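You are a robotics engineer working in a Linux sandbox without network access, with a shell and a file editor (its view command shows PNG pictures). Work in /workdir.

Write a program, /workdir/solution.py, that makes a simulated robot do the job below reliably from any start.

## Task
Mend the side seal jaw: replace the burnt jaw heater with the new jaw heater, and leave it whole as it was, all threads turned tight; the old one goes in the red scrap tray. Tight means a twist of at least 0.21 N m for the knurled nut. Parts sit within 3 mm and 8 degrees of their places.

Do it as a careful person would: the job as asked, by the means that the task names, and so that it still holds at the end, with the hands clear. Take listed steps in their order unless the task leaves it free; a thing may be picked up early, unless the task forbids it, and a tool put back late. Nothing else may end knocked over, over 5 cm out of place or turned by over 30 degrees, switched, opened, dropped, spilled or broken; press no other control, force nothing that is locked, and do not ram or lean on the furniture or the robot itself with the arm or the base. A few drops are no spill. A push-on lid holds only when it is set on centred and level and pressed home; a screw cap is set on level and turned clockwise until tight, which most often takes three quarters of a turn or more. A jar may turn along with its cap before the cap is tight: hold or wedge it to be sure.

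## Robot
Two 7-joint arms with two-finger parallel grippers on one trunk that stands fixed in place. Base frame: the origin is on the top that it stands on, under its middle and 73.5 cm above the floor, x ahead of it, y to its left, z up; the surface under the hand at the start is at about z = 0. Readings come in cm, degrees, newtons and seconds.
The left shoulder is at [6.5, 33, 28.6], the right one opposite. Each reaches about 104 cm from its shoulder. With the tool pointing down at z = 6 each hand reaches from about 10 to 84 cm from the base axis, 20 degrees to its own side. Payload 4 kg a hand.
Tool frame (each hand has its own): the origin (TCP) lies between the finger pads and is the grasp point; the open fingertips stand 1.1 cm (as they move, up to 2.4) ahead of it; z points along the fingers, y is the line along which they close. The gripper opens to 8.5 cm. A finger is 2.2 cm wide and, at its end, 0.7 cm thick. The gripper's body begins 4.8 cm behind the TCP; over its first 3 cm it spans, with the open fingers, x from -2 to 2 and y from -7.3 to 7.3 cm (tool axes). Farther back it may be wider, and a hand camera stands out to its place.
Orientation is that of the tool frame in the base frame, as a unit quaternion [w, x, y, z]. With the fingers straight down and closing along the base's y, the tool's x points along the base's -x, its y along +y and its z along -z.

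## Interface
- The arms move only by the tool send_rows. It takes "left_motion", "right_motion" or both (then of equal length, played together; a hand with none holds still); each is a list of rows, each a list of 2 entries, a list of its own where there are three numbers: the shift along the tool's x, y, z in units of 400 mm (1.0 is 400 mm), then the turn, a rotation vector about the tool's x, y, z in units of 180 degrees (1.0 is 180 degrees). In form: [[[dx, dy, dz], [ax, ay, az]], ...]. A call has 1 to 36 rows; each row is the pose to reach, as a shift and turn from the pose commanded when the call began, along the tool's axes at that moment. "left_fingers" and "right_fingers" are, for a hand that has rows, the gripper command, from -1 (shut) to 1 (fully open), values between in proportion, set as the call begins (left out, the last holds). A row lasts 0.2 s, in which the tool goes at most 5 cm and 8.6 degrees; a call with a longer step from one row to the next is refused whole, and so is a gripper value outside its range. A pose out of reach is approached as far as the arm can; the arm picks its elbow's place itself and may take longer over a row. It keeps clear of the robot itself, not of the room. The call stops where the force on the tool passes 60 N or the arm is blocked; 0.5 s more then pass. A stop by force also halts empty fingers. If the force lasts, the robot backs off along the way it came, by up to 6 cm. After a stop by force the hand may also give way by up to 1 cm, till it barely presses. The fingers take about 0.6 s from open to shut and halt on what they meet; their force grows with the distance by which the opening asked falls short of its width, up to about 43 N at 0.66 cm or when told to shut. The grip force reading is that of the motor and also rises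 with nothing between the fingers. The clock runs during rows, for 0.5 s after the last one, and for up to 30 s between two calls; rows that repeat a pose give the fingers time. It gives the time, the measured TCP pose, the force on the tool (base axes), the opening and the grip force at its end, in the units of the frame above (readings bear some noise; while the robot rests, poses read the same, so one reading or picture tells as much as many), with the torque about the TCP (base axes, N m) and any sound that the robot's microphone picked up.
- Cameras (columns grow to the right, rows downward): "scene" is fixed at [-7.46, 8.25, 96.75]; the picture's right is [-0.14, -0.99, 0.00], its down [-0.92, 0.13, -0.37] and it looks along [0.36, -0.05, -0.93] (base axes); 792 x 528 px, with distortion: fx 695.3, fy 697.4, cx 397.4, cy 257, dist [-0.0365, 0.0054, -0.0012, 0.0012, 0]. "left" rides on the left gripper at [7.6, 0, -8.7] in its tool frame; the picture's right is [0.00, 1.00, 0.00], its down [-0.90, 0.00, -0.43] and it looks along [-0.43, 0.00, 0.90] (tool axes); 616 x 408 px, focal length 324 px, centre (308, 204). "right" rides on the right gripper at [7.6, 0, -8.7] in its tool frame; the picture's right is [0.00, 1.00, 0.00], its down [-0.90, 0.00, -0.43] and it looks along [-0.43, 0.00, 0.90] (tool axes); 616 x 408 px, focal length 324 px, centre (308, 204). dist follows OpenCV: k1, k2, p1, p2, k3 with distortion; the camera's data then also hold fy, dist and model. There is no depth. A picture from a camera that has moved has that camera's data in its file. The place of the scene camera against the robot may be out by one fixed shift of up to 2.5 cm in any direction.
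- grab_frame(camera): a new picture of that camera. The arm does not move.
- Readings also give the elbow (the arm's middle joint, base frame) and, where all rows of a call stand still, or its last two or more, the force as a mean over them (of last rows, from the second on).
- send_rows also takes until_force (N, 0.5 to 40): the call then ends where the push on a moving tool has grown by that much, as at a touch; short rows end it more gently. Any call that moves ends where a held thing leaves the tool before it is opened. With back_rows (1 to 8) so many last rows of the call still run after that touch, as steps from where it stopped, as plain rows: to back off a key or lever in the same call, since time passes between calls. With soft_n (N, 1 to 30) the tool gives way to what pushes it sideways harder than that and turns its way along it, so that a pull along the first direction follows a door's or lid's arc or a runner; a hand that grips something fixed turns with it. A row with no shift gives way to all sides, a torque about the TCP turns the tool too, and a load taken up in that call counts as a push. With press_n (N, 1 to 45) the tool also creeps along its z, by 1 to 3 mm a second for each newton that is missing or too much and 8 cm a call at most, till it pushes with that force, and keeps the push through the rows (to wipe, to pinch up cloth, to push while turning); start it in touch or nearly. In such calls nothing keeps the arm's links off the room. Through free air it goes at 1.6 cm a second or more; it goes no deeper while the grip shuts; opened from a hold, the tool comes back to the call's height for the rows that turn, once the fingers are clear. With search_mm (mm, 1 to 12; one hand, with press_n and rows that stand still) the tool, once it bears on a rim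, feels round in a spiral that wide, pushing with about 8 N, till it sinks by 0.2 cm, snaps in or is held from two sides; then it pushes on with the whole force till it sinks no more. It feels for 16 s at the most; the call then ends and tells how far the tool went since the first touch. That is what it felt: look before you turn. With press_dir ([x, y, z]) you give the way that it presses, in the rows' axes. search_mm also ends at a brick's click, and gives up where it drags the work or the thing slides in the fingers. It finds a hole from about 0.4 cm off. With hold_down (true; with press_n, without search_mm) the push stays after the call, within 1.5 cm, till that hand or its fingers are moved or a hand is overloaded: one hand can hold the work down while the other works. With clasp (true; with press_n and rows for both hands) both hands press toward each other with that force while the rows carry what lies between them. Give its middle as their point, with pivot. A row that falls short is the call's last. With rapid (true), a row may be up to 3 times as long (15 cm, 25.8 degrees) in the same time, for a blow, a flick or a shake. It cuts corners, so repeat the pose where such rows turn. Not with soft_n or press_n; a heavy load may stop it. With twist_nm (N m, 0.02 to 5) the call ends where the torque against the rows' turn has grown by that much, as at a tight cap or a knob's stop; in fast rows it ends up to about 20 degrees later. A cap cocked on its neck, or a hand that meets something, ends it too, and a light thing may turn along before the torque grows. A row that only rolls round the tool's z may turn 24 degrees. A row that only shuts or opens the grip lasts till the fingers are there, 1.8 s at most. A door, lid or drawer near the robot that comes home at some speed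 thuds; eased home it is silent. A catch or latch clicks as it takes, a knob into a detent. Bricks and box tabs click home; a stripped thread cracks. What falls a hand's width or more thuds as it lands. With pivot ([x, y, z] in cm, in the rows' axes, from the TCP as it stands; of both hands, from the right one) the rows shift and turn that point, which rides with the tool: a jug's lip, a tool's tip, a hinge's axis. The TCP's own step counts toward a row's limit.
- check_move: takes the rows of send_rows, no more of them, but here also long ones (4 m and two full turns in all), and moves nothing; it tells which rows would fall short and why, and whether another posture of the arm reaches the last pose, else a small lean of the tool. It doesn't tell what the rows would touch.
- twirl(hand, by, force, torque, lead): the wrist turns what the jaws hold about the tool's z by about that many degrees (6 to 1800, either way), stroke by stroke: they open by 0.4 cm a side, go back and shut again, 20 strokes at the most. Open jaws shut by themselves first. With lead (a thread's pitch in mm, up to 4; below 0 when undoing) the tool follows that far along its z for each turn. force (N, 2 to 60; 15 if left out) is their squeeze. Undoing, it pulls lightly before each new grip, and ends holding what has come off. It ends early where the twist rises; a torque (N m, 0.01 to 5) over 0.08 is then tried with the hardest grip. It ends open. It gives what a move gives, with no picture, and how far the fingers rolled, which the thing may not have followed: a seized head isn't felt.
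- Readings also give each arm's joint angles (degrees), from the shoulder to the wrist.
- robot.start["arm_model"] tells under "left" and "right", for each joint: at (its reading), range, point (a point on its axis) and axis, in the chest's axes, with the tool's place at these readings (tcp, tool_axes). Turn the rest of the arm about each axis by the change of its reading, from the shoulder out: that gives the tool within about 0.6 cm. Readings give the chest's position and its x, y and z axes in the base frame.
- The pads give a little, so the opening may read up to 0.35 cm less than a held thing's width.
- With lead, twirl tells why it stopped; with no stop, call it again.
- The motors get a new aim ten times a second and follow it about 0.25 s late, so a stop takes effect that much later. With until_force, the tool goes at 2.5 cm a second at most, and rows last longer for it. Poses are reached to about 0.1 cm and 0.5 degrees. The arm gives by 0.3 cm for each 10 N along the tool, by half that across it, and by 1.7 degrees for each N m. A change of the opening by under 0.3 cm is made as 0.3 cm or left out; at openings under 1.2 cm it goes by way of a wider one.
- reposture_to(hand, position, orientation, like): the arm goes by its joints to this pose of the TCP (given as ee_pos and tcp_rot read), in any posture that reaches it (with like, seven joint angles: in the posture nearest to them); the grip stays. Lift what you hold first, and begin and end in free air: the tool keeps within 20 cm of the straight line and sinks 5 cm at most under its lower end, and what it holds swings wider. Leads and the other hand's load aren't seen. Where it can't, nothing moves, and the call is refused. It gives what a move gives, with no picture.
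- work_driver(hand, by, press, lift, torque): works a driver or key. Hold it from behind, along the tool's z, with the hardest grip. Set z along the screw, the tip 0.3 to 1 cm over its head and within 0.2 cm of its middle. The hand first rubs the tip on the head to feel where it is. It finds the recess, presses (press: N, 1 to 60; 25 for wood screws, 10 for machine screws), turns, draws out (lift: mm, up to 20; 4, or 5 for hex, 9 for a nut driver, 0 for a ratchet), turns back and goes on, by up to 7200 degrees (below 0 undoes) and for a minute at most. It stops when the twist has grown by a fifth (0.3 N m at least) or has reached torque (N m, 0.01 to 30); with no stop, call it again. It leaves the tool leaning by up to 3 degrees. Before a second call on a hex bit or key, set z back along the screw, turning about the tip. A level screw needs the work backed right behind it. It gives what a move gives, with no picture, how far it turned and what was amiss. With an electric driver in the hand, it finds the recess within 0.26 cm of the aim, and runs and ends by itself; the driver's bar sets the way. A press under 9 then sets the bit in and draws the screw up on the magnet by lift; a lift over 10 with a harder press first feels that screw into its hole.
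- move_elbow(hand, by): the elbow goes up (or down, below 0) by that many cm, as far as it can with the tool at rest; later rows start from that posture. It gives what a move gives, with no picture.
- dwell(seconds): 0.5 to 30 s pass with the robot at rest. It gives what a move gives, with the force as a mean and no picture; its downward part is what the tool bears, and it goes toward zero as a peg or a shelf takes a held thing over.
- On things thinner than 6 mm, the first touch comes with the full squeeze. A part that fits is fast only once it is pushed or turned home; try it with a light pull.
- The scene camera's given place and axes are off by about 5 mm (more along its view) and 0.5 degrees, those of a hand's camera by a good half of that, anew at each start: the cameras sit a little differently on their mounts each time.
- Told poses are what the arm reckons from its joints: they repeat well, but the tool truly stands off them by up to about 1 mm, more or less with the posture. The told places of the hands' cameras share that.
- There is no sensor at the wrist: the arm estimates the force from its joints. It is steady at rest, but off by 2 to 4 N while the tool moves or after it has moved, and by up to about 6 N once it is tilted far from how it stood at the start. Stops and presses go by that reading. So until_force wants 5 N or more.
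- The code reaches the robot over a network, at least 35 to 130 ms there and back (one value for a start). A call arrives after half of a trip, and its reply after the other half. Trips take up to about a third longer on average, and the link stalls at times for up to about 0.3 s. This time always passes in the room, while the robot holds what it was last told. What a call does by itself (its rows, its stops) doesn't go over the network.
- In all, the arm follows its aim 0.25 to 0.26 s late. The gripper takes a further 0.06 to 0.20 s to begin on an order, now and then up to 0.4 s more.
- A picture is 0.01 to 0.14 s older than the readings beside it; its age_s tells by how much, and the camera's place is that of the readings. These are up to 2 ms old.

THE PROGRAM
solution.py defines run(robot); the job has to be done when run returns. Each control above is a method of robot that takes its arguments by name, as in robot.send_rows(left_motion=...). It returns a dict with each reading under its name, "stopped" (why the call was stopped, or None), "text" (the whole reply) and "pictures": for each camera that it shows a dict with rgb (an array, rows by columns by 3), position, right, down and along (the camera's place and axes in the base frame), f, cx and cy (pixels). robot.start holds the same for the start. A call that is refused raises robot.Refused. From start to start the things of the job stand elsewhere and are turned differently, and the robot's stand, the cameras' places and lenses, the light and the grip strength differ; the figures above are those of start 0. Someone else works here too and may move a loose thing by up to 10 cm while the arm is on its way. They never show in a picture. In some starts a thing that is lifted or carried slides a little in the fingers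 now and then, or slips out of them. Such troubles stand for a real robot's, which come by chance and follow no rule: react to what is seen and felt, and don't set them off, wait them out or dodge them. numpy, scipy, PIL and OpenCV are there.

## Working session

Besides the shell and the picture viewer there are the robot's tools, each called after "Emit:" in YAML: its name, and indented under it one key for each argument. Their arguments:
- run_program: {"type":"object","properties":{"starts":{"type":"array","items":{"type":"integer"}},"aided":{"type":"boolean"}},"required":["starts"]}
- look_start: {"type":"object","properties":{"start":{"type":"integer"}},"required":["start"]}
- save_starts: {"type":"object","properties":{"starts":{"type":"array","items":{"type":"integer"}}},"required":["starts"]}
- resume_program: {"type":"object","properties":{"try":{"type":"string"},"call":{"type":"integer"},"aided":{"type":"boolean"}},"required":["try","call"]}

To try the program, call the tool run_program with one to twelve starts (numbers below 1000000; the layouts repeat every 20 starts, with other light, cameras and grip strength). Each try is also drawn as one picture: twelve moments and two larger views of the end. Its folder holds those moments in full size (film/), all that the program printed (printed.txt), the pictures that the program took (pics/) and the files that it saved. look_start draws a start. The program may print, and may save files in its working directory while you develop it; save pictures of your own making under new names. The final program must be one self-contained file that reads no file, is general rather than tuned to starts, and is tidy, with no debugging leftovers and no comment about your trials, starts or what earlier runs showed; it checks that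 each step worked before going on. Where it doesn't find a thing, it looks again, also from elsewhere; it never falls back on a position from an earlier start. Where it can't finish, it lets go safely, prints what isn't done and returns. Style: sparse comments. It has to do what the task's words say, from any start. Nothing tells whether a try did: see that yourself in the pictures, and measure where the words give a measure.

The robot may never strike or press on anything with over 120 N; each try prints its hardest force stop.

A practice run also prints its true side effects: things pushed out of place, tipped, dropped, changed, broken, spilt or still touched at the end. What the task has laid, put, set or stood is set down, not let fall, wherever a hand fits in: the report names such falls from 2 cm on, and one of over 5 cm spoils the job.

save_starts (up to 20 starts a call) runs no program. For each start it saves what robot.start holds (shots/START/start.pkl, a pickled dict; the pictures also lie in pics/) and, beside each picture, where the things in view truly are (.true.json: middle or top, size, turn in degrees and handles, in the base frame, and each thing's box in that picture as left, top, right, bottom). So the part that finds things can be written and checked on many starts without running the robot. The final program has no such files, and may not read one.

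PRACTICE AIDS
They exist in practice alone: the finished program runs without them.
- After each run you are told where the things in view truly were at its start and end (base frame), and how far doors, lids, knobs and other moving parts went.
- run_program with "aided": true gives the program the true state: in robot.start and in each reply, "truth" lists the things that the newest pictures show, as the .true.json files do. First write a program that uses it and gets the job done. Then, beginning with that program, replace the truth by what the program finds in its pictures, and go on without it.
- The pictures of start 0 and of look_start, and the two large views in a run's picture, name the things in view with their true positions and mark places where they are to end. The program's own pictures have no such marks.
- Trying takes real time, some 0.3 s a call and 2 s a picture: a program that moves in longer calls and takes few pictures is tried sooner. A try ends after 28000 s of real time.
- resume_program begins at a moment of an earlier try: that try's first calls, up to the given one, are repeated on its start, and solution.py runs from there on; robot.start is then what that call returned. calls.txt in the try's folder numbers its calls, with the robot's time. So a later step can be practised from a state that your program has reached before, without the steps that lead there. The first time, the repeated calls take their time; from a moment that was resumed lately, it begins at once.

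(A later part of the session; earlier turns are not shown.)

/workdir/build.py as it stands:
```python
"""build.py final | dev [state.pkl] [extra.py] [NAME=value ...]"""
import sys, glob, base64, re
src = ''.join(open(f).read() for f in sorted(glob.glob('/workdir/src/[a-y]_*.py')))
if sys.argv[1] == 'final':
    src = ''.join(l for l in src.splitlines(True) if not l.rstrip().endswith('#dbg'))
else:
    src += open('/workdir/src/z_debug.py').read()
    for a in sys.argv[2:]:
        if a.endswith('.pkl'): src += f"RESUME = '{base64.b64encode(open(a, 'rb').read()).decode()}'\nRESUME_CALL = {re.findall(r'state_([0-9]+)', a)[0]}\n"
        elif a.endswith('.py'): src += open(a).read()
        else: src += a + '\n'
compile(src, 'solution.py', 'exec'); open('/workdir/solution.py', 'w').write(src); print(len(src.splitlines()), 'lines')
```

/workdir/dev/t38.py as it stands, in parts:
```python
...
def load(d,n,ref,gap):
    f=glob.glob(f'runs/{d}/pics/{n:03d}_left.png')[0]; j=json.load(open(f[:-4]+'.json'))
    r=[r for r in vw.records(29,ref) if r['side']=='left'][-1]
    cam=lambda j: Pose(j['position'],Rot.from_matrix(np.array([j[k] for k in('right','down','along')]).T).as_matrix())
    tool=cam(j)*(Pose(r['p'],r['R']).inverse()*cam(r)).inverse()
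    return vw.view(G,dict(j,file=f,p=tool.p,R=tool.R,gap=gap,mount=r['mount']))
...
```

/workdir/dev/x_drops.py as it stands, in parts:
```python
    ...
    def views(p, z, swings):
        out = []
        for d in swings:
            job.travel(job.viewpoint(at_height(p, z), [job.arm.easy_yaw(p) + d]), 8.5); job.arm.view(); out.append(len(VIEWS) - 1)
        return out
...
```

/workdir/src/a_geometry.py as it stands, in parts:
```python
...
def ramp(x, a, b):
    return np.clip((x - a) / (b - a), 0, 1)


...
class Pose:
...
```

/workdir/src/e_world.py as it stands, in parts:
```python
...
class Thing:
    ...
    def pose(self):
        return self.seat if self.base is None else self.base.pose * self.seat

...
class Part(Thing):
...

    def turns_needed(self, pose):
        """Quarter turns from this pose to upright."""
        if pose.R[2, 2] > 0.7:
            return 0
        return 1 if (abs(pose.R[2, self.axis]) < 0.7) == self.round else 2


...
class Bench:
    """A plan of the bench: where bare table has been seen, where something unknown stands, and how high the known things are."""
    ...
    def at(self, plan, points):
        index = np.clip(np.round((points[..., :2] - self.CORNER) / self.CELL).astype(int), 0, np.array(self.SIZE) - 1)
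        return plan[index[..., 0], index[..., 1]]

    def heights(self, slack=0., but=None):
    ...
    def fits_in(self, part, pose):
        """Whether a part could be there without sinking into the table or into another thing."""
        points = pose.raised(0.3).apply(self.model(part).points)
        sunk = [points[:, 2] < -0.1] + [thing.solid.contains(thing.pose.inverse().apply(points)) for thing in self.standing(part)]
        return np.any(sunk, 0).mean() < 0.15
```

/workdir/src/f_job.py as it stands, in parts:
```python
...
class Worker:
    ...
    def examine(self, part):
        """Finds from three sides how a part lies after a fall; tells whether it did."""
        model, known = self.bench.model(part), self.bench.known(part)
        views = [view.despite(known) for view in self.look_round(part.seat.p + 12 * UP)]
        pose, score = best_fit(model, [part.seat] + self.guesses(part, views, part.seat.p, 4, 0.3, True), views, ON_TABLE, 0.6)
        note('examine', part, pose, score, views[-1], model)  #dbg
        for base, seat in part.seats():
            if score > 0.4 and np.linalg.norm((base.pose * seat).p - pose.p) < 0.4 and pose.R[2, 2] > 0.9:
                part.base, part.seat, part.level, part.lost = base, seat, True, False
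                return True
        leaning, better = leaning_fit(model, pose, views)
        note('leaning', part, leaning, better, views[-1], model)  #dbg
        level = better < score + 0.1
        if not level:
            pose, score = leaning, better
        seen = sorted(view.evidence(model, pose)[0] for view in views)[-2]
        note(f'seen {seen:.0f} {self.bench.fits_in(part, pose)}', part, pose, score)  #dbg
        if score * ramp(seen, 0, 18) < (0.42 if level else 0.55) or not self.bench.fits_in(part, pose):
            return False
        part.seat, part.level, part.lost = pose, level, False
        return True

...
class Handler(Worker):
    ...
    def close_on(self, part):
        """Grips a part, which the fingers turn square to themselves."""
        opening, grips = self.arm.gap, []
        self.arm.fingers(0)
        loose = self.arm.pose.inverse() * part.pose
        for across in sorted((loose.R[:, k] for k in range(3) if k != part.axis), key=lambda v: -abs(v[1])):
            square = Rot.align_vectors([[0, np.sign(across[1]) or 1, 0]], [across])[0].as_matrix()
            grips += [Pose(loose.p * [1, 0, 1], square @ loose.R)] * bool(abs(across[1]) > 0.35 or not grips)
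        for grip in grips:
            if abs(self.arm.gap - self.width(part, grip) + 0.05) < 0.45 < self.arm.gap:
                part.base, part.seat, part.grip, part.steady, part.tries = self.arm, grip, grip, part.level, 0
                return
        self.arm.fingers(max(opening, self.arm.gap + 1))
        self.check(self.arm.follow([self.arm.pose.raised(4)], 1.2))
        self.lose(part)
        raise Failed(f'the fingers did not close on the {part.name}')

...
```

View /tmp/m.png

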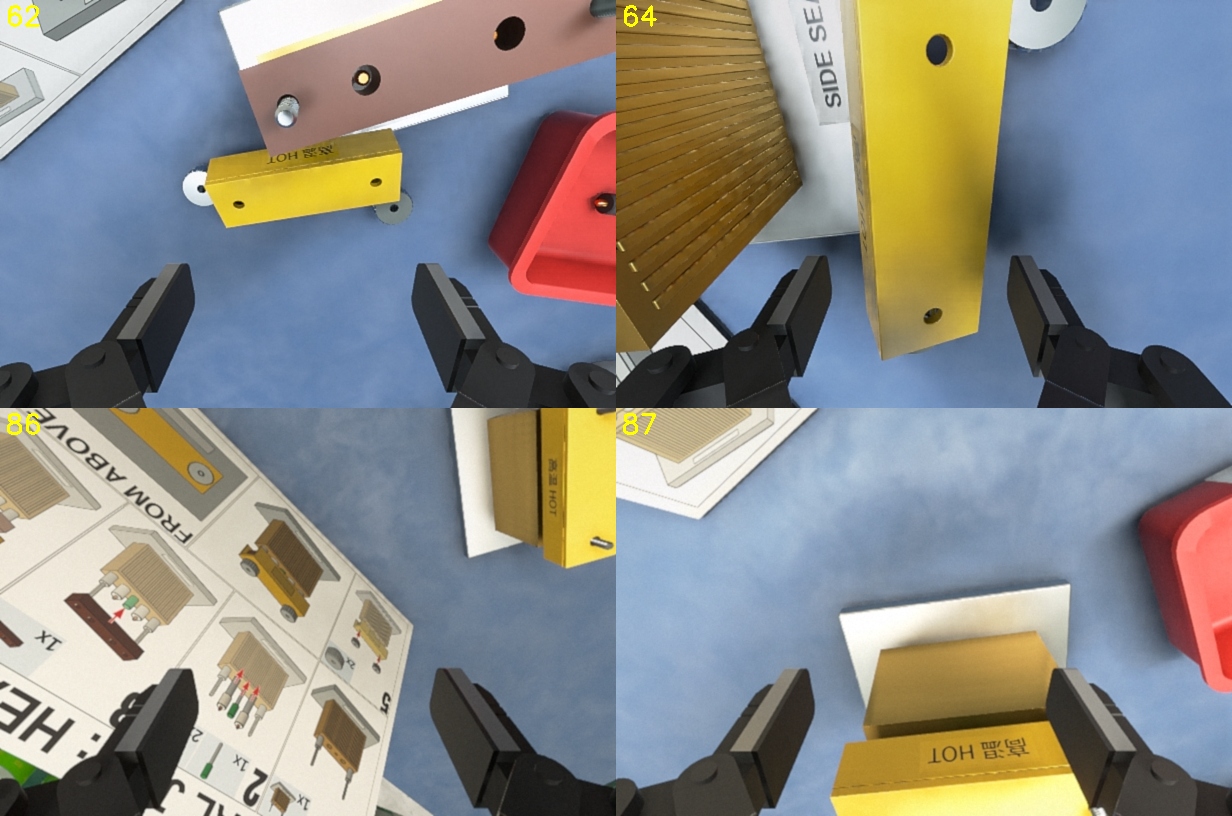

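```bash
cd /workdir && python3 - <<'E'
import json
V=json.load(open('runs/034_start137/views.json'))
for k,v in enumerate(V):
    n=[t['centre'] for t in v['truth'] or [] if t['name']=='knurled nut' and abs(t['centre'][0]-21.3)>0.5]
    if k>48 and n: print(k,v['call'],v['side'],n)
print(len(V))
E
grep -n "INJECT" -B1 -A2 runs/034_start137/log.txt | cut -c1-60,130-220; grep "^seen\|^candidate\|^OOPS" runs/034_start137/log.txt | tail -n +3 | head -22 | cut -c1-100
```

```text
49 235 left [[39.0, 29.0, 0.8]]
50 238 left [[39.0, 29.0, 0.8]]
51 245 left [[52.6, 69.8, 1.1]]
52 247 left [[52.6, 69.8, 1.1]]
53 250 left [[52.6, 69.8, 1.1]]
54 253 left [[52.6, 69.8, 1.1]]
55 257 left [[52.6, 69.8, 1.1]]
56 261 left [[52.6, 69.8, 1.1]]
57 265 left [[52.6, 69.8, 1.1]]
58 269 left [[52.6, 69.8, 1.1]]
59 273 left [[52.6, 69.8, 1.1]]
60 276 left [[52.6, 69.8, 1.1]]
61 278 left [[52.6, 69.8, 1.1]]
62 280 left [[52.6, 69.8, 1.1]]
63 283 left [[52.6, 69.8, 1.1]]
64 285 left [[52.6, 69.8, 1.1]]
65 287 left [[52.6, 69.8, 1.1]]
66 289 left [[52.6, 69.8, 1.1]]
67 291 left [[52.6, 69.8, 1.1]]
68 293 left [[52.6, 69.8, 1.1]]
69 295 left [[52.6, 69.8, 1.1]]
70 297 left [[52.6, 69.8, 1.1]]
71 299 left [[52.6, 69.8, 1.1]]
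72 302 left [[52.6, 69.8, 1.1]]
73 306 left [[52.6, 69.8, 1.1]]
74 310 left [[52.6, 69.8, 1.1]]
75 315 right [[52.6, 69.8, 1.1]]
76 317 right [[52.6, 69.8, 1.1]]
77 319 right [[52.6, 69.8, 1.1]]
78 321 right [[52.6, 69.8, 1.1]]
79 323 right [[52.6, 69.8, 1.1]]
80 325 right [[52.6, 69.8, 1.1]]
81 327 right [[52.6, 69.8, 1.1]]
82 332 left [[52.6, 69.8, 1.1]]
83 336 left [[52.6, 69.8, 1.1]]
84 340 left [[52.6, 69.8, 1.1]]
85 345 left [[52.6, 69.8, 1.1]]
86 349 left [[52.6, 69.8, 1.1]]
87 353 left [[52.6, 69.8, 1.1]]
88 357 left [[52.6, 69.8, 1.1]]
89 359 left [[52.6, 69.8, 1.1]]
90 363 left [[52.6, 69.8, 1.1]]
91 367 left [[52.6, 69.8, 1.1]]
92 371 left [[52.6, 69.8, 1.1]]
93 375 left [[52.6, 69.8, 1.1]]
94 379 left [[52.6, 69.8, 1.1]]
95 381 left [[52.6, 69.8, 1.1]]
96 385 left [[52.6, 69.8, 1.1]]
97 389 left [[52.6, 69.8, 1.1]]
98 393 left [[52.6, 69.8, 1.1]]
99 397 left [[52.6, 69.8, 1.1]]
100 401 left [[52.6, 69.8, 1.1]]
101 402 left [[52.6, 69.8, 1.1]]
102 406 left [[52.6, 69.8, 1.1]]
103 410 left [[52.6, 69.8, 1.1]]
104 412 left [[52.6, 69.8, 1.1]]
105 416 left [[52.6, 69.8, 1.1]]
106 420 left [[52.6, 69.8, 1.1]]
107 424 left [[52.6, 69.8, 1.1]]
108 428 left [[52.6, 69.8, 1.1]]
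109 432 left [[52.6, 69.8, 1.1]]
110
274-  241 t532.4 send_rows l n11 [36.17, 18.55, 18.8] yp[-15 
275:INJECT first nut [36.2, 18.6, 17.0]
276-  242 t533.7 send_rows l n2 [36.2, 18.58, 18.79] yp[-150ud 
277-  243 t534.7 send_rows l n1 [36.2, 18.58, 18.79] yp[-150
seen 38 True first nut [39.14, 29.0, 0.8] u [-0.0, 0.0, 1.0] score 0.54  err [0.14, 0.0, 0.0] tilt 0
OOPS the first nut slipped out of the fingers call 243
candidate first nut [31.05, 14.85, 2.75] u [-0.91, 0.41, 0.0] score 0.41 sup 0.48 err [9.75, 5.55, 1
seen 19 True first nut [30.02, 14.11, 4.41] u [-0.91, 0.41, 0.01] score 0.48  err [8.72, 4.81, 3.61]
candidate first nut [29.48, 11.66, 2.21] u [0.0, 0.0, -1.0] score 0.25 sup 0.25 err [8.18, 2.36, 1.4
seen 28 True first nut [31.14, 14.08, 2.21] u [-0.0, -0.0, 1.0] score 0.25  err [9.84, 4.78, 1.41] t
candidate first nut [52.39, 19.08, 1.35] u [-1.0, -0.01, -0.0] score 0.34 sup 0.00 err [31.09, 9.78,
seen 38 True first nut [52.38, 19.03, 1.35] u [-0.19, 0.98, 0.0] score 0.29  err [31.08, 9.73, 0.55]
candidate first nut [51.87, 0.42, 1.35] u [-1.0, 0.07, 0.0] score 0.37 sup 0.52 err [30.57, -8.88, 0
seen 21 True first nut [52.24, 1.29, 1.35] u [-1.0, 0.05, 0.0] score 0.43  err [30.94, -8.01, 0.55] 
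seen 21 True first nut [52.61, 0.8, 1.35] u [-1.0, 0.07, 0.0] score 0.47  err [31.31, -8.5, 0.55] ti
OOPS the fingers cannot get at the first nut call 357
seen 22 True first nut [52.44, -1.01, 1.35] u [-1.0, 0.07, 0.0] score 0.44  err [31.14, -10.31, 0.55
OOPS the fingers cannot get at the first nut call 367
seen 21 True first nut [52.46, -0.4, 1.35] u [-1.0, 0.07, 0.0] score 0.42  err [31.16, -9.7, 0.55] t
OOPS the fingers cannot get at the first nut call 379
seen 21 True first nut [52.57, 0.76, 1.35] u [-1.0, 0.05, 0.0] score 0.44  err [31.27, -8.54, 0.55] 
OOPS the fingers cannot get at the first nut call 389
seen 21 True first nut [52.59, 0.92, 1.35] u [-1.0, 0.05, 0.0] score 0.42  err [31.29, -8.38, 0.55] 
candidate first nut [52.22, 1.01, 1.35] u [-1.0, 0.05, 0.0] score 0.39 sup 0.44 err [30.92, -8.29, 0
seen 22 True first nut [52.53, -0.16, 1.35] u [-1.0, 0.06, 0.0] score 0.43  err [31.23, -9.46, 0.55]
OOPS the fingers cannot get at the first nut call 420
```

View /workdir/runs/034_start137/film.png

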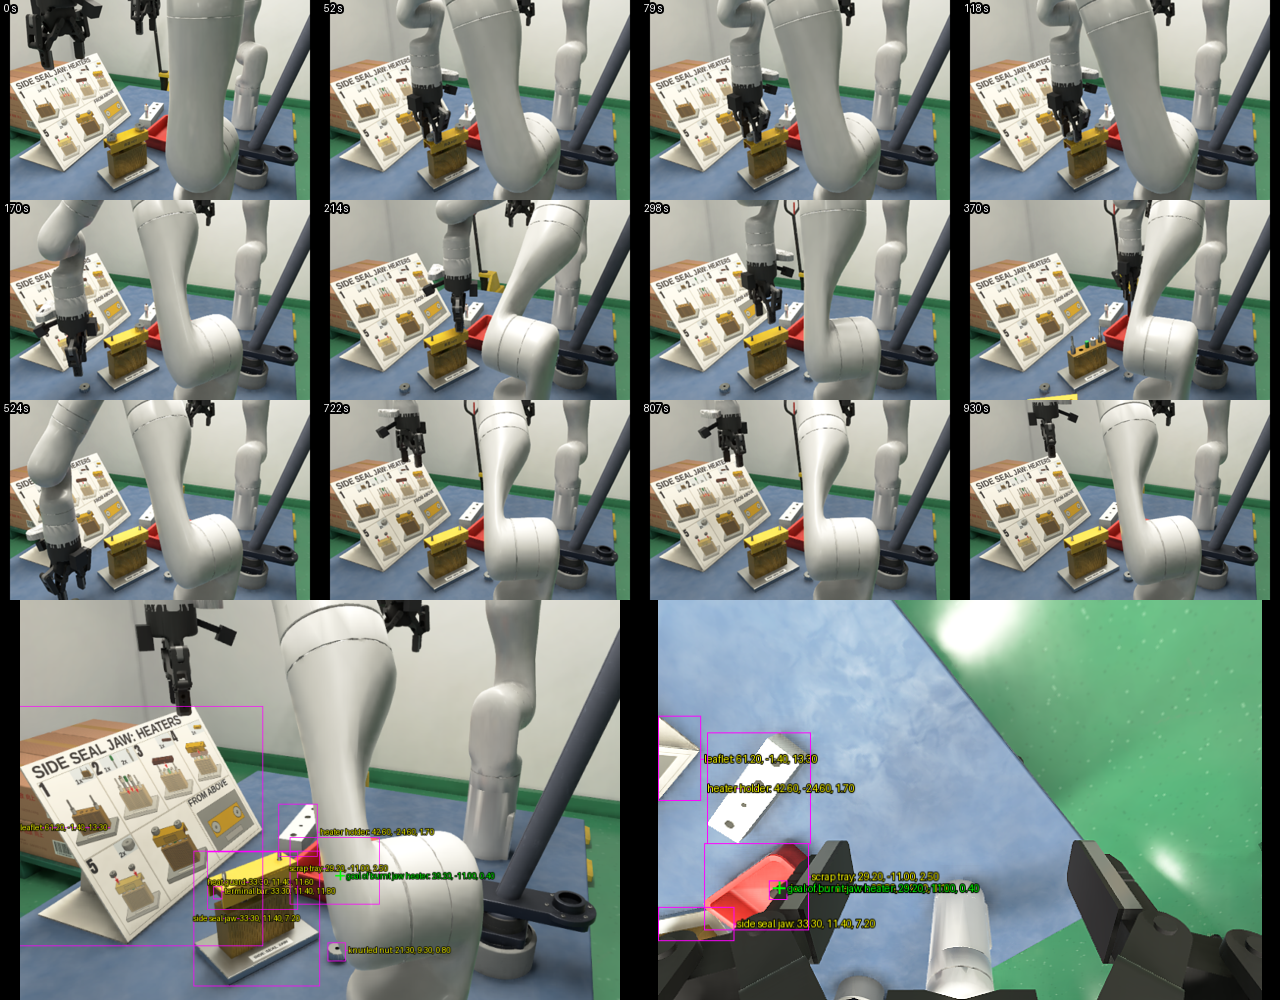

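```bash
cd /workdir && python3 - <<'E'
p='/workdir/src/f_job.py'; s=open(p).read()
old="""        if score * ramp(seen, 0, 18) < (0.42 if level else 0.55) or not self.bench.fits_in(part, pose):
"""
new="""        likely = level and self.bench.at(self.bench.heights(2, part), pose.p) < Bench.TALL
        if score * ramp(seen, 0, 18) < (0.42 if likely else 0.55) or not self.bench.fits_in(part, pose):
"""
assert old in s; s=s.replace(old,new)
old='''        """Grips a part, which the fingers turn square to themselves."""'''
assert old in s; s=s.replace(old,'''        """Grips a part. The fingers turn it square to themselves, though one that leans may stay as it is."""''')
old="""        for grip in grips:
            if abs(self.arm.gap"""
new="""        for grip in grips + [Pose(loose.p * [1, 0, 1], loose.R)] * (not part.level):
            if abs(self.arm.gap"""
assert old in s; s=s.replace(old,new)
open(p,'w').write(s)
E
python3 build.py dev runs/034_start132/state_278.pkl
```

```text
1641 lines
```

Emit:
resume_program:
  try: "034_start132"
  call: 278
  aided: true

```text
start 132: the program ran to its end; ended at 1069 s after 285 calls; force stops 0; side effects: none; picture: runs/035_start132/film.png
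truly, at the start (base frame, cm): side seal jaw middle [42.2, 4.0, 7.2], turned -106.0 degrees; jaw heater middle [40.2, -14.6, 5.0], turned -68.0 degrees; jaw heater middle [41.6, 2.0, 7.2], turned -106.0 degrees; heat probe middle [42.2, 4.0, 7.9], turned -106.0 degrees; terminal bar middle [42.2, 4.0, 11.8], turned -106.0 degrees; heat guard middle [42.2, 4.0, 11.5], turned -106.0 degrees; knurled nut middle [43.5, 8.4, 13.7], turned -106.0 degrees; knurled nut middle [40.9, -0.4, 13.7], turned -106.0 degrees; burnt jaw heater middle [42.8, 6.0, 7.2], turned -106.0 degrees; heater holder middle [42.7, -20.8, 1.7], turned -68.0 degrees; leaflet middle [60.5, 9.6, 13.3], turned -90.0 degrees; scrap tray middle [22.7, -6.9, 2.5], turned 47.0 degrees
truly, at the end (base frame, cm): side seal jaw middle [42.1, 4.0, 7.2], turned -106.0 degrees; jaw heater middle [42.7, 5.9, 7.2], turned -120.0 degrees; jaw heater middle [41.6, 1.9, 7.2], turned -106.0 degrees; heat probe middle [42.2, 4.0, 7.9], turned -106.0 degrees; terminal bar middle [42.2, 4.0, 11.8], turned -106.0 degrees; heat guard middle [39.2, 11.0, 2.1], turned -113.0 degrees; knurled nut middle [41.4, 18.3, 0.8], turned -175.0 degrees; knurled nut middle [32.3, 7.5, 0.8], turned -44.0 degrees; leaflet middle [60.5, 9.6, 13.3], turned -90.0 degrees; scrap tray middle [22.7, -6.9, 2.5], turned 47.0 degrees
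the fingers did not close on the heat guard; trying again
the fingers did not close on the heat guard; trying again
the fingers did not close on the heat guard; trying again
the fingers did not close on the heat guard; trying again
the fingers did not close on the heat guard; trying again
the fingers did not close on the heat guard; trying again
the fingers did not close on the heat guard; trying again
the fingers did not close on the heat guard; trying again
Stopped: it fails again and again. Not done: fit the heat guard; fit the first nut; fit the second nut.
```

```bash
cd /workdir && grep "^examine\|^leaning\|^shows\|^OOPS\|^sight heat" runs/035_start132/log.txt | head -12 | cut -c1-130; grep -B3 "^OOPS the fingers did" runs/035_start132/log.txt | grep " g[0-9]" | awk 'NR%3==1' | sed 's/ F\[.*//' | head -3
```

```text
examine heat guard [37.67, 11.74, 1.4] u [-0.0, 0.0, 1.0] score 0.54 sup 0.52 err [-0.23, 0.14, -0.7] tilt 21 dyaw 0.5 BIG
leaning heat guard [37.95, 11.59, 2.01] u [-0.32, 0.14, 0.94] score 0.86 sup 0.90 err [0.05, -0.01, -0.09] tilt 21 dyaw 0.5
examine heat guard [37.95, 11.6, 2.01] u [-0.32, 0.14, 0.94] score 0.85 sup 0.93 err [0.05, 0.0, -0.09] tilt 21 dyaw 0.5
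leaning heat guard [37.95, 11.6, 2.05] u [-0.32, 0.14, 0.94] score 0.85 sup 0.93 err [0.05, -0.0, -0.05] tilt 21 dyaw 0.6
shows heat guard 0.94 heat guard [37.93, 11.56, 2.01] u [-0.32, 0.14, 0.94] score 0.89 sup 0.94 err [0.03, -0.04, -0.09] tilt 21 d
OOPS the fingers did not close on the heat guard call 309
examine heat guard [37.75, 11.68, 1.4] u [-0.0, 0.0, 1.0] score 0.52 sup 0.87 err [-0.25, 0.08, -0.7] tilt 21 dyaw 0.3 BIG
leaning heat guard [38.05, 11.53, 1.99] u [-0.32, 0.14, 0.94] score 0.85 sup 0.92 err [0.05, -0.07, -0.11] tilt 21 dyaw 0.3
examine heat guard [38.05, 11.51, 1.99] u [-0.32, 0.14, 0.94] score 0.86 sup 0.93 err [0.05, -0.09, -0.11] tilt 21 dyaw 0.3
leaning heat guard [38.06, 11.51, 2.02] u [-0.32, 0.14, 0.94] score 0.86 sup 0.93 err [0.06, -0.09, -0.08] tilt 21 dyaw 0.3
shows heat guard 0.94 heat guard [38.06, 11.53, 1.99] u [-0.32, 0.14, 0.94] score 0.88 sup 0.94 err [0.06, -0.07, -0.11] tilt 21 d
OOPS the fingers did not close on the heat guard call 340
  307 t639.6 send_rows l n1 [39.35, 14.7, 3.84] yp[67.0, -0.0] g4.76
  338 t694.7 send_rows l n1 [39.5, 14.71, 3.9] yp[66.0, -0.0] g4.68
  369 t745.2 send_rows l n1 [39.64, 14.6, 3.86] yp[-114.0, 0.0] g4.73
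```

```bash
cd /workdir && python3 - <<'E'
p='/workdir/src/f_job.py'; s=open(p).read()
old="""        level = better < score + 0.1
"""
new="""        level = better < score + 0.1 and not part.leans(pose)
"""
assert old in s; s=s.replace(old,new)
open(p,'w').write(s)
p='/workdir/src/e_world.py'; s=open(p).read()
old="    def turns_needed(self, pose):\n"
new="""    def leans(self, pose):
        x, y, z = np.abs(pose.R[2])
        return max(z, np.hypot(x, y) if self.round else max(x, y)) < 0.985

"""+old
s=s.replace(old,new); open(p,'w').write(s)
E
python3 build.py dev runs/034_start132/state_278.pkl
```

```text
1645 lines
```

Emit:
resume_program:
  try: "034_start132"
  call: 278
  aided: true

```text
start 132: the program ran to its end; ended at 1297 s after 344 calls; force stops 0; side effects: none; picture: runs/036_start132/film.png
truly, at the start (base frame, cm): side seal jaw middle [42.2, 4.0, 7.2], turned -106.0 degrees; jaw heater middle [40.2, -14.6, 5.0], turned -68.0 degrees; jaw heater middle [41.6, 2.0, 7.2], turned -106.0 degrees; heat probe middle [42.2, 4.0, 7.9], turned -106.0 degrees; terminal bar middle [42.2, 4.0, 11.8], turned -106.0 degrees; heat guard middle [42.2, 4.0, 11.5], turned -106.0 degrees; knurled nut middle [43.5, 8.4, 13.7], turned -106.0 degrees; knurled nut middle [40.9, -0.4, 13.7], turned -106.0 degrees; burnt jaw heater middle [42.8, 6.0, 7.2], turned -106.0 degrees; heater holder middle [42.7, -20.8, 1.7], turned -68.0 degrees; leaflet middle [60.5, 9.6, 13.3], turned -90.0 degrees; scrap tray middle [22.7, -6.9, 2.5], turned 47.0 degrees
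truly, at the end (base frame, cm): side seal jaw middle [42.2, 3.9, 7.2], turned -106.0 degrees; jaw heater middle [42.8, 5.9, 7.2], turned -120.0 degrees; jaw heater middle [41.7, 1.9, 7.2], turned -106.0 degrees; heat probe middle [42.3, 3.9, 7.9], turned -106.0 degrees; terminal bar middle [42.3, 3.9, 11.7], turned -106.0 degrees; heat guard middle [42.3, 3.8, 11.5], turned -106.0 degrees; knurled nut middle [43.5, 8.4, 13.7], turned 155.0 degrees; knurled nut middle [40.9, -0.5, 13.7], turned 39.0 degrees; leaflet middle [60.5, 9.6, 13.3], turned -90.0 degrees; scrap tray middle [22.7, -6.9, 2.5], turned 47.0 degrees; heater holder middle [42.7, -20.8, 1.7], turned -68.0 degrees
the fingers did not close on the heat guard; trying again
the fingers did not close on the heat guard; trying again
the fingers did not close on the heat guard; trying again
the fingers did not close on the heat guard; trying again
the fingers did not close on the heat guard; trying again
The heater is replaced and both nuts are tight.
```

```bash
cd /workdir && grep "^examine\|^leaning\|^shows\|^OOPS\|^hold\|^sight heat" runs/036_start132/log.txt | head -14 | cut -c1-130; python3 build.py dev runs/034_start137/state_243.pkl
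```

```text
examine heat guard [37.67, 11.74, 1.4] u [-0.0, 0.0, 1.0] score 0.56 sup 0.57 err [-0.23, 0.14, -0.7] tilt 21 dyaw 0.7 BIG
leaning heat guard [37.95, 11.59, 2.02] u [-0.32, 0.14, 0.94] score 0.85 sup 0.88 err [0.05, -0.01, -0.08] tilt 21 dyaw 0.6
examine heat guard [37.95, 11.6, 2.02] u [-0.32, 0.14, 0.94] score 0.86 sup 0.91 err [0.05, -0.0, -0.08] tilt 21 dyaw 0.5
leaning heat guard [37.95, 11.6, 2.06] u [-0.32, 0.14, 0.94] score 0.87 sup 0.93 err [0.05, -0.0, -0.04] tilt 21 dyaw 0.5
shows heat guard 0.75 heat guard [37.93, 11.51, 2.06] u [-0.32, 0.14, 0.94] score 0.76 sup 0.75 err [0.03, -0.09, -0.04] tilt 21 d
OOPS the fingers did not close on the heat guard call 309
examine heat guard [37.72, 11.71, 1.4] u [-0.0, 0.0, 1.0] score 0.56 sup 0.87 err [-0.18, 0.11, -0.7] tilt 21 dyaw 0.5 BIG
leaning heat guard [38.01, 11.56, 2.02] u [-0.32, 0.14, 0.94] score 0.85 sup 0.93 err [0.11, -0.04, -0.08] tilt 21 dyaw 0.5
examine heat guard [38.0, 11.56, 2.02] u [-0.32, 0.14, 0.94] score 0.86 sup 0.90 err [0.1, -0.04, -0.08] tilt 21 dyaw 0.4
leaning heat guard [38.0, 11.57, 2.01] u [-0.32, 0.14, 0.94] score 0.86 sup 0.91 err [0.1, -0.03, -0.09] tilt 21 dyaw 0.4
shows heat guard 0.96 heat guard [37.98, 11.54, 2.01] u [-0.32, 0.14, 0.94] score 0.90 sup 0.96 err [0.08, -0.06, -0.09] tilt 21 d
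OOPS the fingers did not close on the heat guard call 340
examine heat guard [37.82, 11.63, 1.4] u [-0.0, 0.0, 1.0] score 0.55 sup 0.88 err [-0.18, 0.13, -0.7] tilt 21 dyaw 0.1 BIG
leaning heat guard [38.1, 11.48, 2.04] u [-0.32, 0.14, 0.94] score 0.86 sup 0.93 err [0.1, -0.02, -0.06] tilt 21 dyaw 0.0
1645 lines
```

Emit:
resume_program:
  try: "034_start137"
  call: 243
  aided: true

```text
start 137: the program ran to its end; ended at 2242 s after 782 calls; force stops 0; side effects: none; picture: runs/037_start137/film.png
truly, at the start (base frame, cm): side seal jaw middle [33.4, 11.4, 7.2], turned -117.0 degrees; jaw heater middle [41.8, -17.9, 5.0], turned -84.0 degrees; terminal bar middle [33.4, 11.4, 11.8], turned -117.0 degrees; heat guard middle [33.4, 11.4, 11.5], turned -117.0 degrees; knurled nut middle [35.5, 15.5, 13.7], turned -117.0 degrees; knurled nut middle [31.3, 7.3, 13.7], turned -117.0 degrees; red scrap tray top [29.2, -11.0, 0.4], turned 85.0 degrees; scrap tray middle [29.2, -11.0, 2.5], turned 85.0 degrees; leaflet middle [61.2, -1.4, 13.3], turned -89.0 degrees; heater holder middle [42.6, -24.6, 1.7], turned -84.0 degrees
truly, at the end (base frame, cm): side seal jaw middle [33.3, 11.4, 7.2], turned -117.0 degrees; terminal bar middle [33.3, 11.4, 11.8], turned -116.0 degrees; heat guard middle [33.3, 11.4, 11.6], turned -116.0 degrees; knurled nut middle [21.3, 9.3, 0.8], turned -65.0 degrees; burnt jaw heater middle [28.8, -12.9, 1.1], turned -167.0 degrees; leaflet middle [61.2, -1.4, 13.3], turned -89.0 degrees; scrap tray middle [29.2, -11.0, 2.5], turned 85.0 degrees; heater holder middle [42.6, -24.6, 1.7], turned -84.0 degrees
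the first nut is nowhere to be seen; trying again
the first nut is nowhere to be seen; trying again
the first nut is nowhere to be seen; trying again
the first nut is nowhere to be seen; trying again
the first nut is nowhere to be seen; trying again
Stopped: it is taking too long. Not done: fit the first nut; fit the second nut.
```

```bash
cd /workdir && ls && wc -l src/*.py && tail -40 runs/036_start132/log.txt | cut -c1-220
```

```text
build.py
dev
old
pics
runs
shots
solution.py
src
start0
  106 src/a_geometry.py
  134 src/b_shapes.py
  230 src/c_vision.py
  146 src/d_robot.py
  146 src/e_world.py
  518 src/f_job.py
  276 src/g_mend.py
   87 src/z_debug.py
 1643 total
  565 t1137.5 send_rows l n12 [32.33, 7.53, 10.12] yp[-224.0, 0.0] g5.57 F[-0.4, 0.7, -0.6] J[65, 27, 28, 119, -20, 39, 21]   
  566 t1138.3 send_rows l n1 [32.3, 7.4, 9.58] yp[-224.0, -0.0] g5.57 F[0.1, 0.2, 0.2] J[65, 28, 28, 120, -21, 37, 21]   
  567 t1138.3 grab_frame l n [32.3, 7.4, 9.58] yp[-224.0, -0.0] g5.57 F[0.1, 0.2, 0.2] J[65, 28, 28, 120, -21, 37, 21]   view 75
sight second nut [32.37, 7.47, 0.8] u [-0.0, 0.0, 1.0] score 0.78 sup 0.82 err [0.07, -0.03, 0.0] tilt 0
  568 t1140.2 send_rows l n6 [32.36, 7.5, 13.2] yp[-254.0, -0.0] g4.96 F[0.9, 0.7, -0.9] J[60, 22, 21, 117, -12, 42, 43]   
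  569 t1141.7 send_rows l n4 [32.37, 7.52, 6.06] yp[-254.0, 0.0] g4.96 F[0.3, 1.7, 1.3] J[57, 32, 18, 121, -18, 30, 48]   
  570 t1143.8 send_rows l n7 [32.37, 7.51, 2.6] yp[-254.0, 0.0] g4.96 F[0.6, 1.5, -0.4] J[54, 36, 14, 122, -21, 24, 51] until_force   
  571 t1143.8 grab_frame l n [32.37, 7.51, 2.6] yp[-254.0, 0.0] g4.96 F[0.6, 1.5, -0.4] J[54, 36, 14, 122, -21, 24, 51]   view 76
shows second nut 0.79 second nut [32.35, 7.43, 0.8] u [-0.0, 0.0, 1.0] score 0.72 sup 0.79 err [0.05, -0.07, 0.0] tilt 0
  572 t1145.2 send_rows l n1 [32.35, 7.46, 2.62] yp[-254.0, 0.0] g2.83 F[0.7, 2.0, -0.2] J[54, 36, 14, 122, -20, 24, 50]   
  573 t1147.4 send_rows l n8 [32.41, 7.46, 11.73] yp[-254.0, 0.0] g2.83 F[0.4, 1.4, -1.1] J[59, 24, 20, 118, -13, 40, 43]   
  574 t1151.3 send_rows l n17 [40.93, -0.65, 21.58] yp[-149.0, -0.0] g2.83 F[-0.4, 2.1, -1.3] J[74, 34, 50, 88, -27, 71, -51]   
  575 t1152.4 send_rows l n2 [41.0, -0.56, 18.99] yp[-149.0, -0.0] g2.83 F[0.7, 2.5, 0.5] J[74, 36, 49, 90, -29, 67, -49]   
  576 t1152.4 grab_frame l n [41.0, -0.56, 18.99] yp[-149.0, -0.0] g2.83 F[0.7, 2.5, 0.5] J[74, 36, 49, 90, -29, 67, -49]   view 77
flip False -0.28 second nut [41.0, -0.59, 17.56] u [0.0, 0.0, -1.0] score 0.36  err [0.1, -0.09, 0.36] tilt 0 BIG
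hold second nut [40.99, -0.6, 17.12] u [-0.0, -0.0, 1.0] score 0.64 sup 0.74 err [0.09, -0.1, -0.08] tilt 0
sight jaw [42.26, 3.93, -0.0] u [0.0, -0.0, 1.0] score 0.90 sup 0.88 err [0.06, -0.07, 0.0] tilt 0 dyaw 0.1
  577 t1153.8 send_rows l n1 [41.04, -0.44, 18.02] yp[-149.0, 0.0] g2.83 F[-0.2, 2.3, 1.3] J[73, 36, 48, 91, -30, 66, -49]   
  578 t1156.6 send_rows l n13 [40.96, -0.48, 16.19] yp[-149.0, 0.0] g2.83 F[-0.1, -0.4, 0.6] J[72, 38, 47, 93, -31, 64, -48] until_force stopped in row 11 (left hand): the force on the tool changed by as much as was aske
  579 t1156.6 grab_frame l n [40.96, -0.48, 16.19] yp[-149.0, 0.0] g2.83 F[-0.1, -0.4, 0.6] J[72, 38, 47, 93, -31, 64, -48]   view 78
hold second nut [40.94, -0.47, 14.32] u [0.01, 0.0, 1.0] score 0.55 sup 0.67 err [0.04, 0.03, 0.02] tilt 0
insert False True 0.02 second nut [40.94, -0.48, 14.32] u [0.01, 0.0, 1.0] score 0.00  err [0.04, 0.02, 0.02] tilt 0
  580 t1157.7 send_rows l n1 [40.96, -0.48, 16.18] yp[-149.0, 0.0] g3.92 F[0.3, -0.4, 0.1] J[72, 38, 47, 93, -31, 64, -48]   
  581 t1158.9 send_rows l n3 [41.02, -0.47, 21.69] yp[-149.0, 0.0] g3.92 F[1.5, 0.7, -1.2] J[73, 34, 49, 88, -27, 71, -51]   
  582 t1163.6 send_rows l n21 [39.93, 5.82, 19.96] yp[74.0, 0.0] g5.52 F[-0.2, 0.1, -0.3] J[51, 23, 17, 99, -7, 59, 74]   
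  583 t1163.6 grab_frame l n [39.93, 5.82, 19.96] yp[74.0, 0.0] g5.52 F[-0.2, 0.1, -0.3] J[51, 23, 17, 99, -7, 59, 74]   view 79
sight jaw [42.26, 3.86, -0.0] u [0.0, -0.0, 1.0] score 0.79 sup 0.72 err [0.06, -0.14, 0.0] tilt 0 dyaw 0.0
heights second nut False 0.06 [[0.06, 0.8], [0.06, 0.79], [1.09, 0.28]] jaw [42.26, 3.86, -0.0] u [0.0, -0.0, 1.0] score 0.00  err [0.06, -0.14, 0.0] tilt 0 dyaw 0.0
  584 t1168.6 send_rows l n20 [40.94, -0.55, 21.6] yp[-149.0, 0.0] g3.84 F[-0.2, 1.2, 0.9] J[74, 34, 49, 88, -27, 71, -51]   
  585 t1169.7 send_rows l n2 [40.99, -0.54, 19.62] yp[-149.0, 0.0] g3.84 F[0.2, 1.1, 0.7] J[73, 35, 48, 90, -28, 68, -50]   
  586 t1172.0 send_rows l n8 [41.05, -0.61, 16.03] yp[-149.0, -0.0] g3.84 F[1.1, 2.1, 0.2] J[72, 38, 47, 93, -30, 63, -49] until_force   
  587 t1172.0 grab_frame l n [41.05, -0.61, 16.03] yp[-149.0, -0.0] g3.84 F[1.1, 2.1, 0.2] J[72, 38, 47, 93, -30, 63, -49]   view 80
shows second nut 0.68 jaw [42.23, 3.91, -0.0] u [0.0, -0.0, 1.0] score 0.83 sup 0.78 err [0.03, -0.09, 0.0] tilt 0 dyaw 0.1
  618 t1288.0 twirl l n [40.99, -0.48, 15.52] yp[-127.0, -1.0] g4.17 F[-0.3, 1.5, -0.2] J[74, 39, 50, 94, -32, 63, -69] the twist at the wrist rose to the torque asked for  
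  619 t1289.1 send_rows l n3 [40.97, -0.4, 21.56] yp[-127.0, -1.0] g4.17 F[-0.4, 0.9, 0.3] J[76, 35, 52, 88, -28, 71, -72]   
  620 t1294.5 send_rows l n24 [39.94, 5.74, 19.93] yp[74.0, -0.0] g5.49 F[0.2, 1.0, -0.9] J[48, 23, 14, 98, -6, 59, 74]   
  621 t1294.5 grab_frame l n [39.94, 5.74, 19.93] yp[74.0, -0.0] g5.49 F[0.2, 1.0, -0.9] J[48, 23, 14, 98, -6, 59, 74]   view 81
sight jaw [42.33, 3.83, -0.0] u [0.0, -0.0, 1.0] score 0.80 sup 0.72 err [0.13, -0.07, 0.0] tilt 0 dyaw 0.3
heights second nut False -0.15 [[-0.17, 0.9], [-0.15, 0.92], [0.95, 0.33]] jaw [42.33, 3.83, -0.0] u [0.0, -0.0, 1.0] score 0.00  err [0.13, -0.07, 0.0] tilt 0 dyaw 0.3
  622 t1296.9 send_rows l n7 [39.88, 5.74, 32.98] yp[74.0, -0.0] g5.49 F[-0.4, 1.3, -1.4] J[48, 17, 13, 82, -4, 81, 71]   
```

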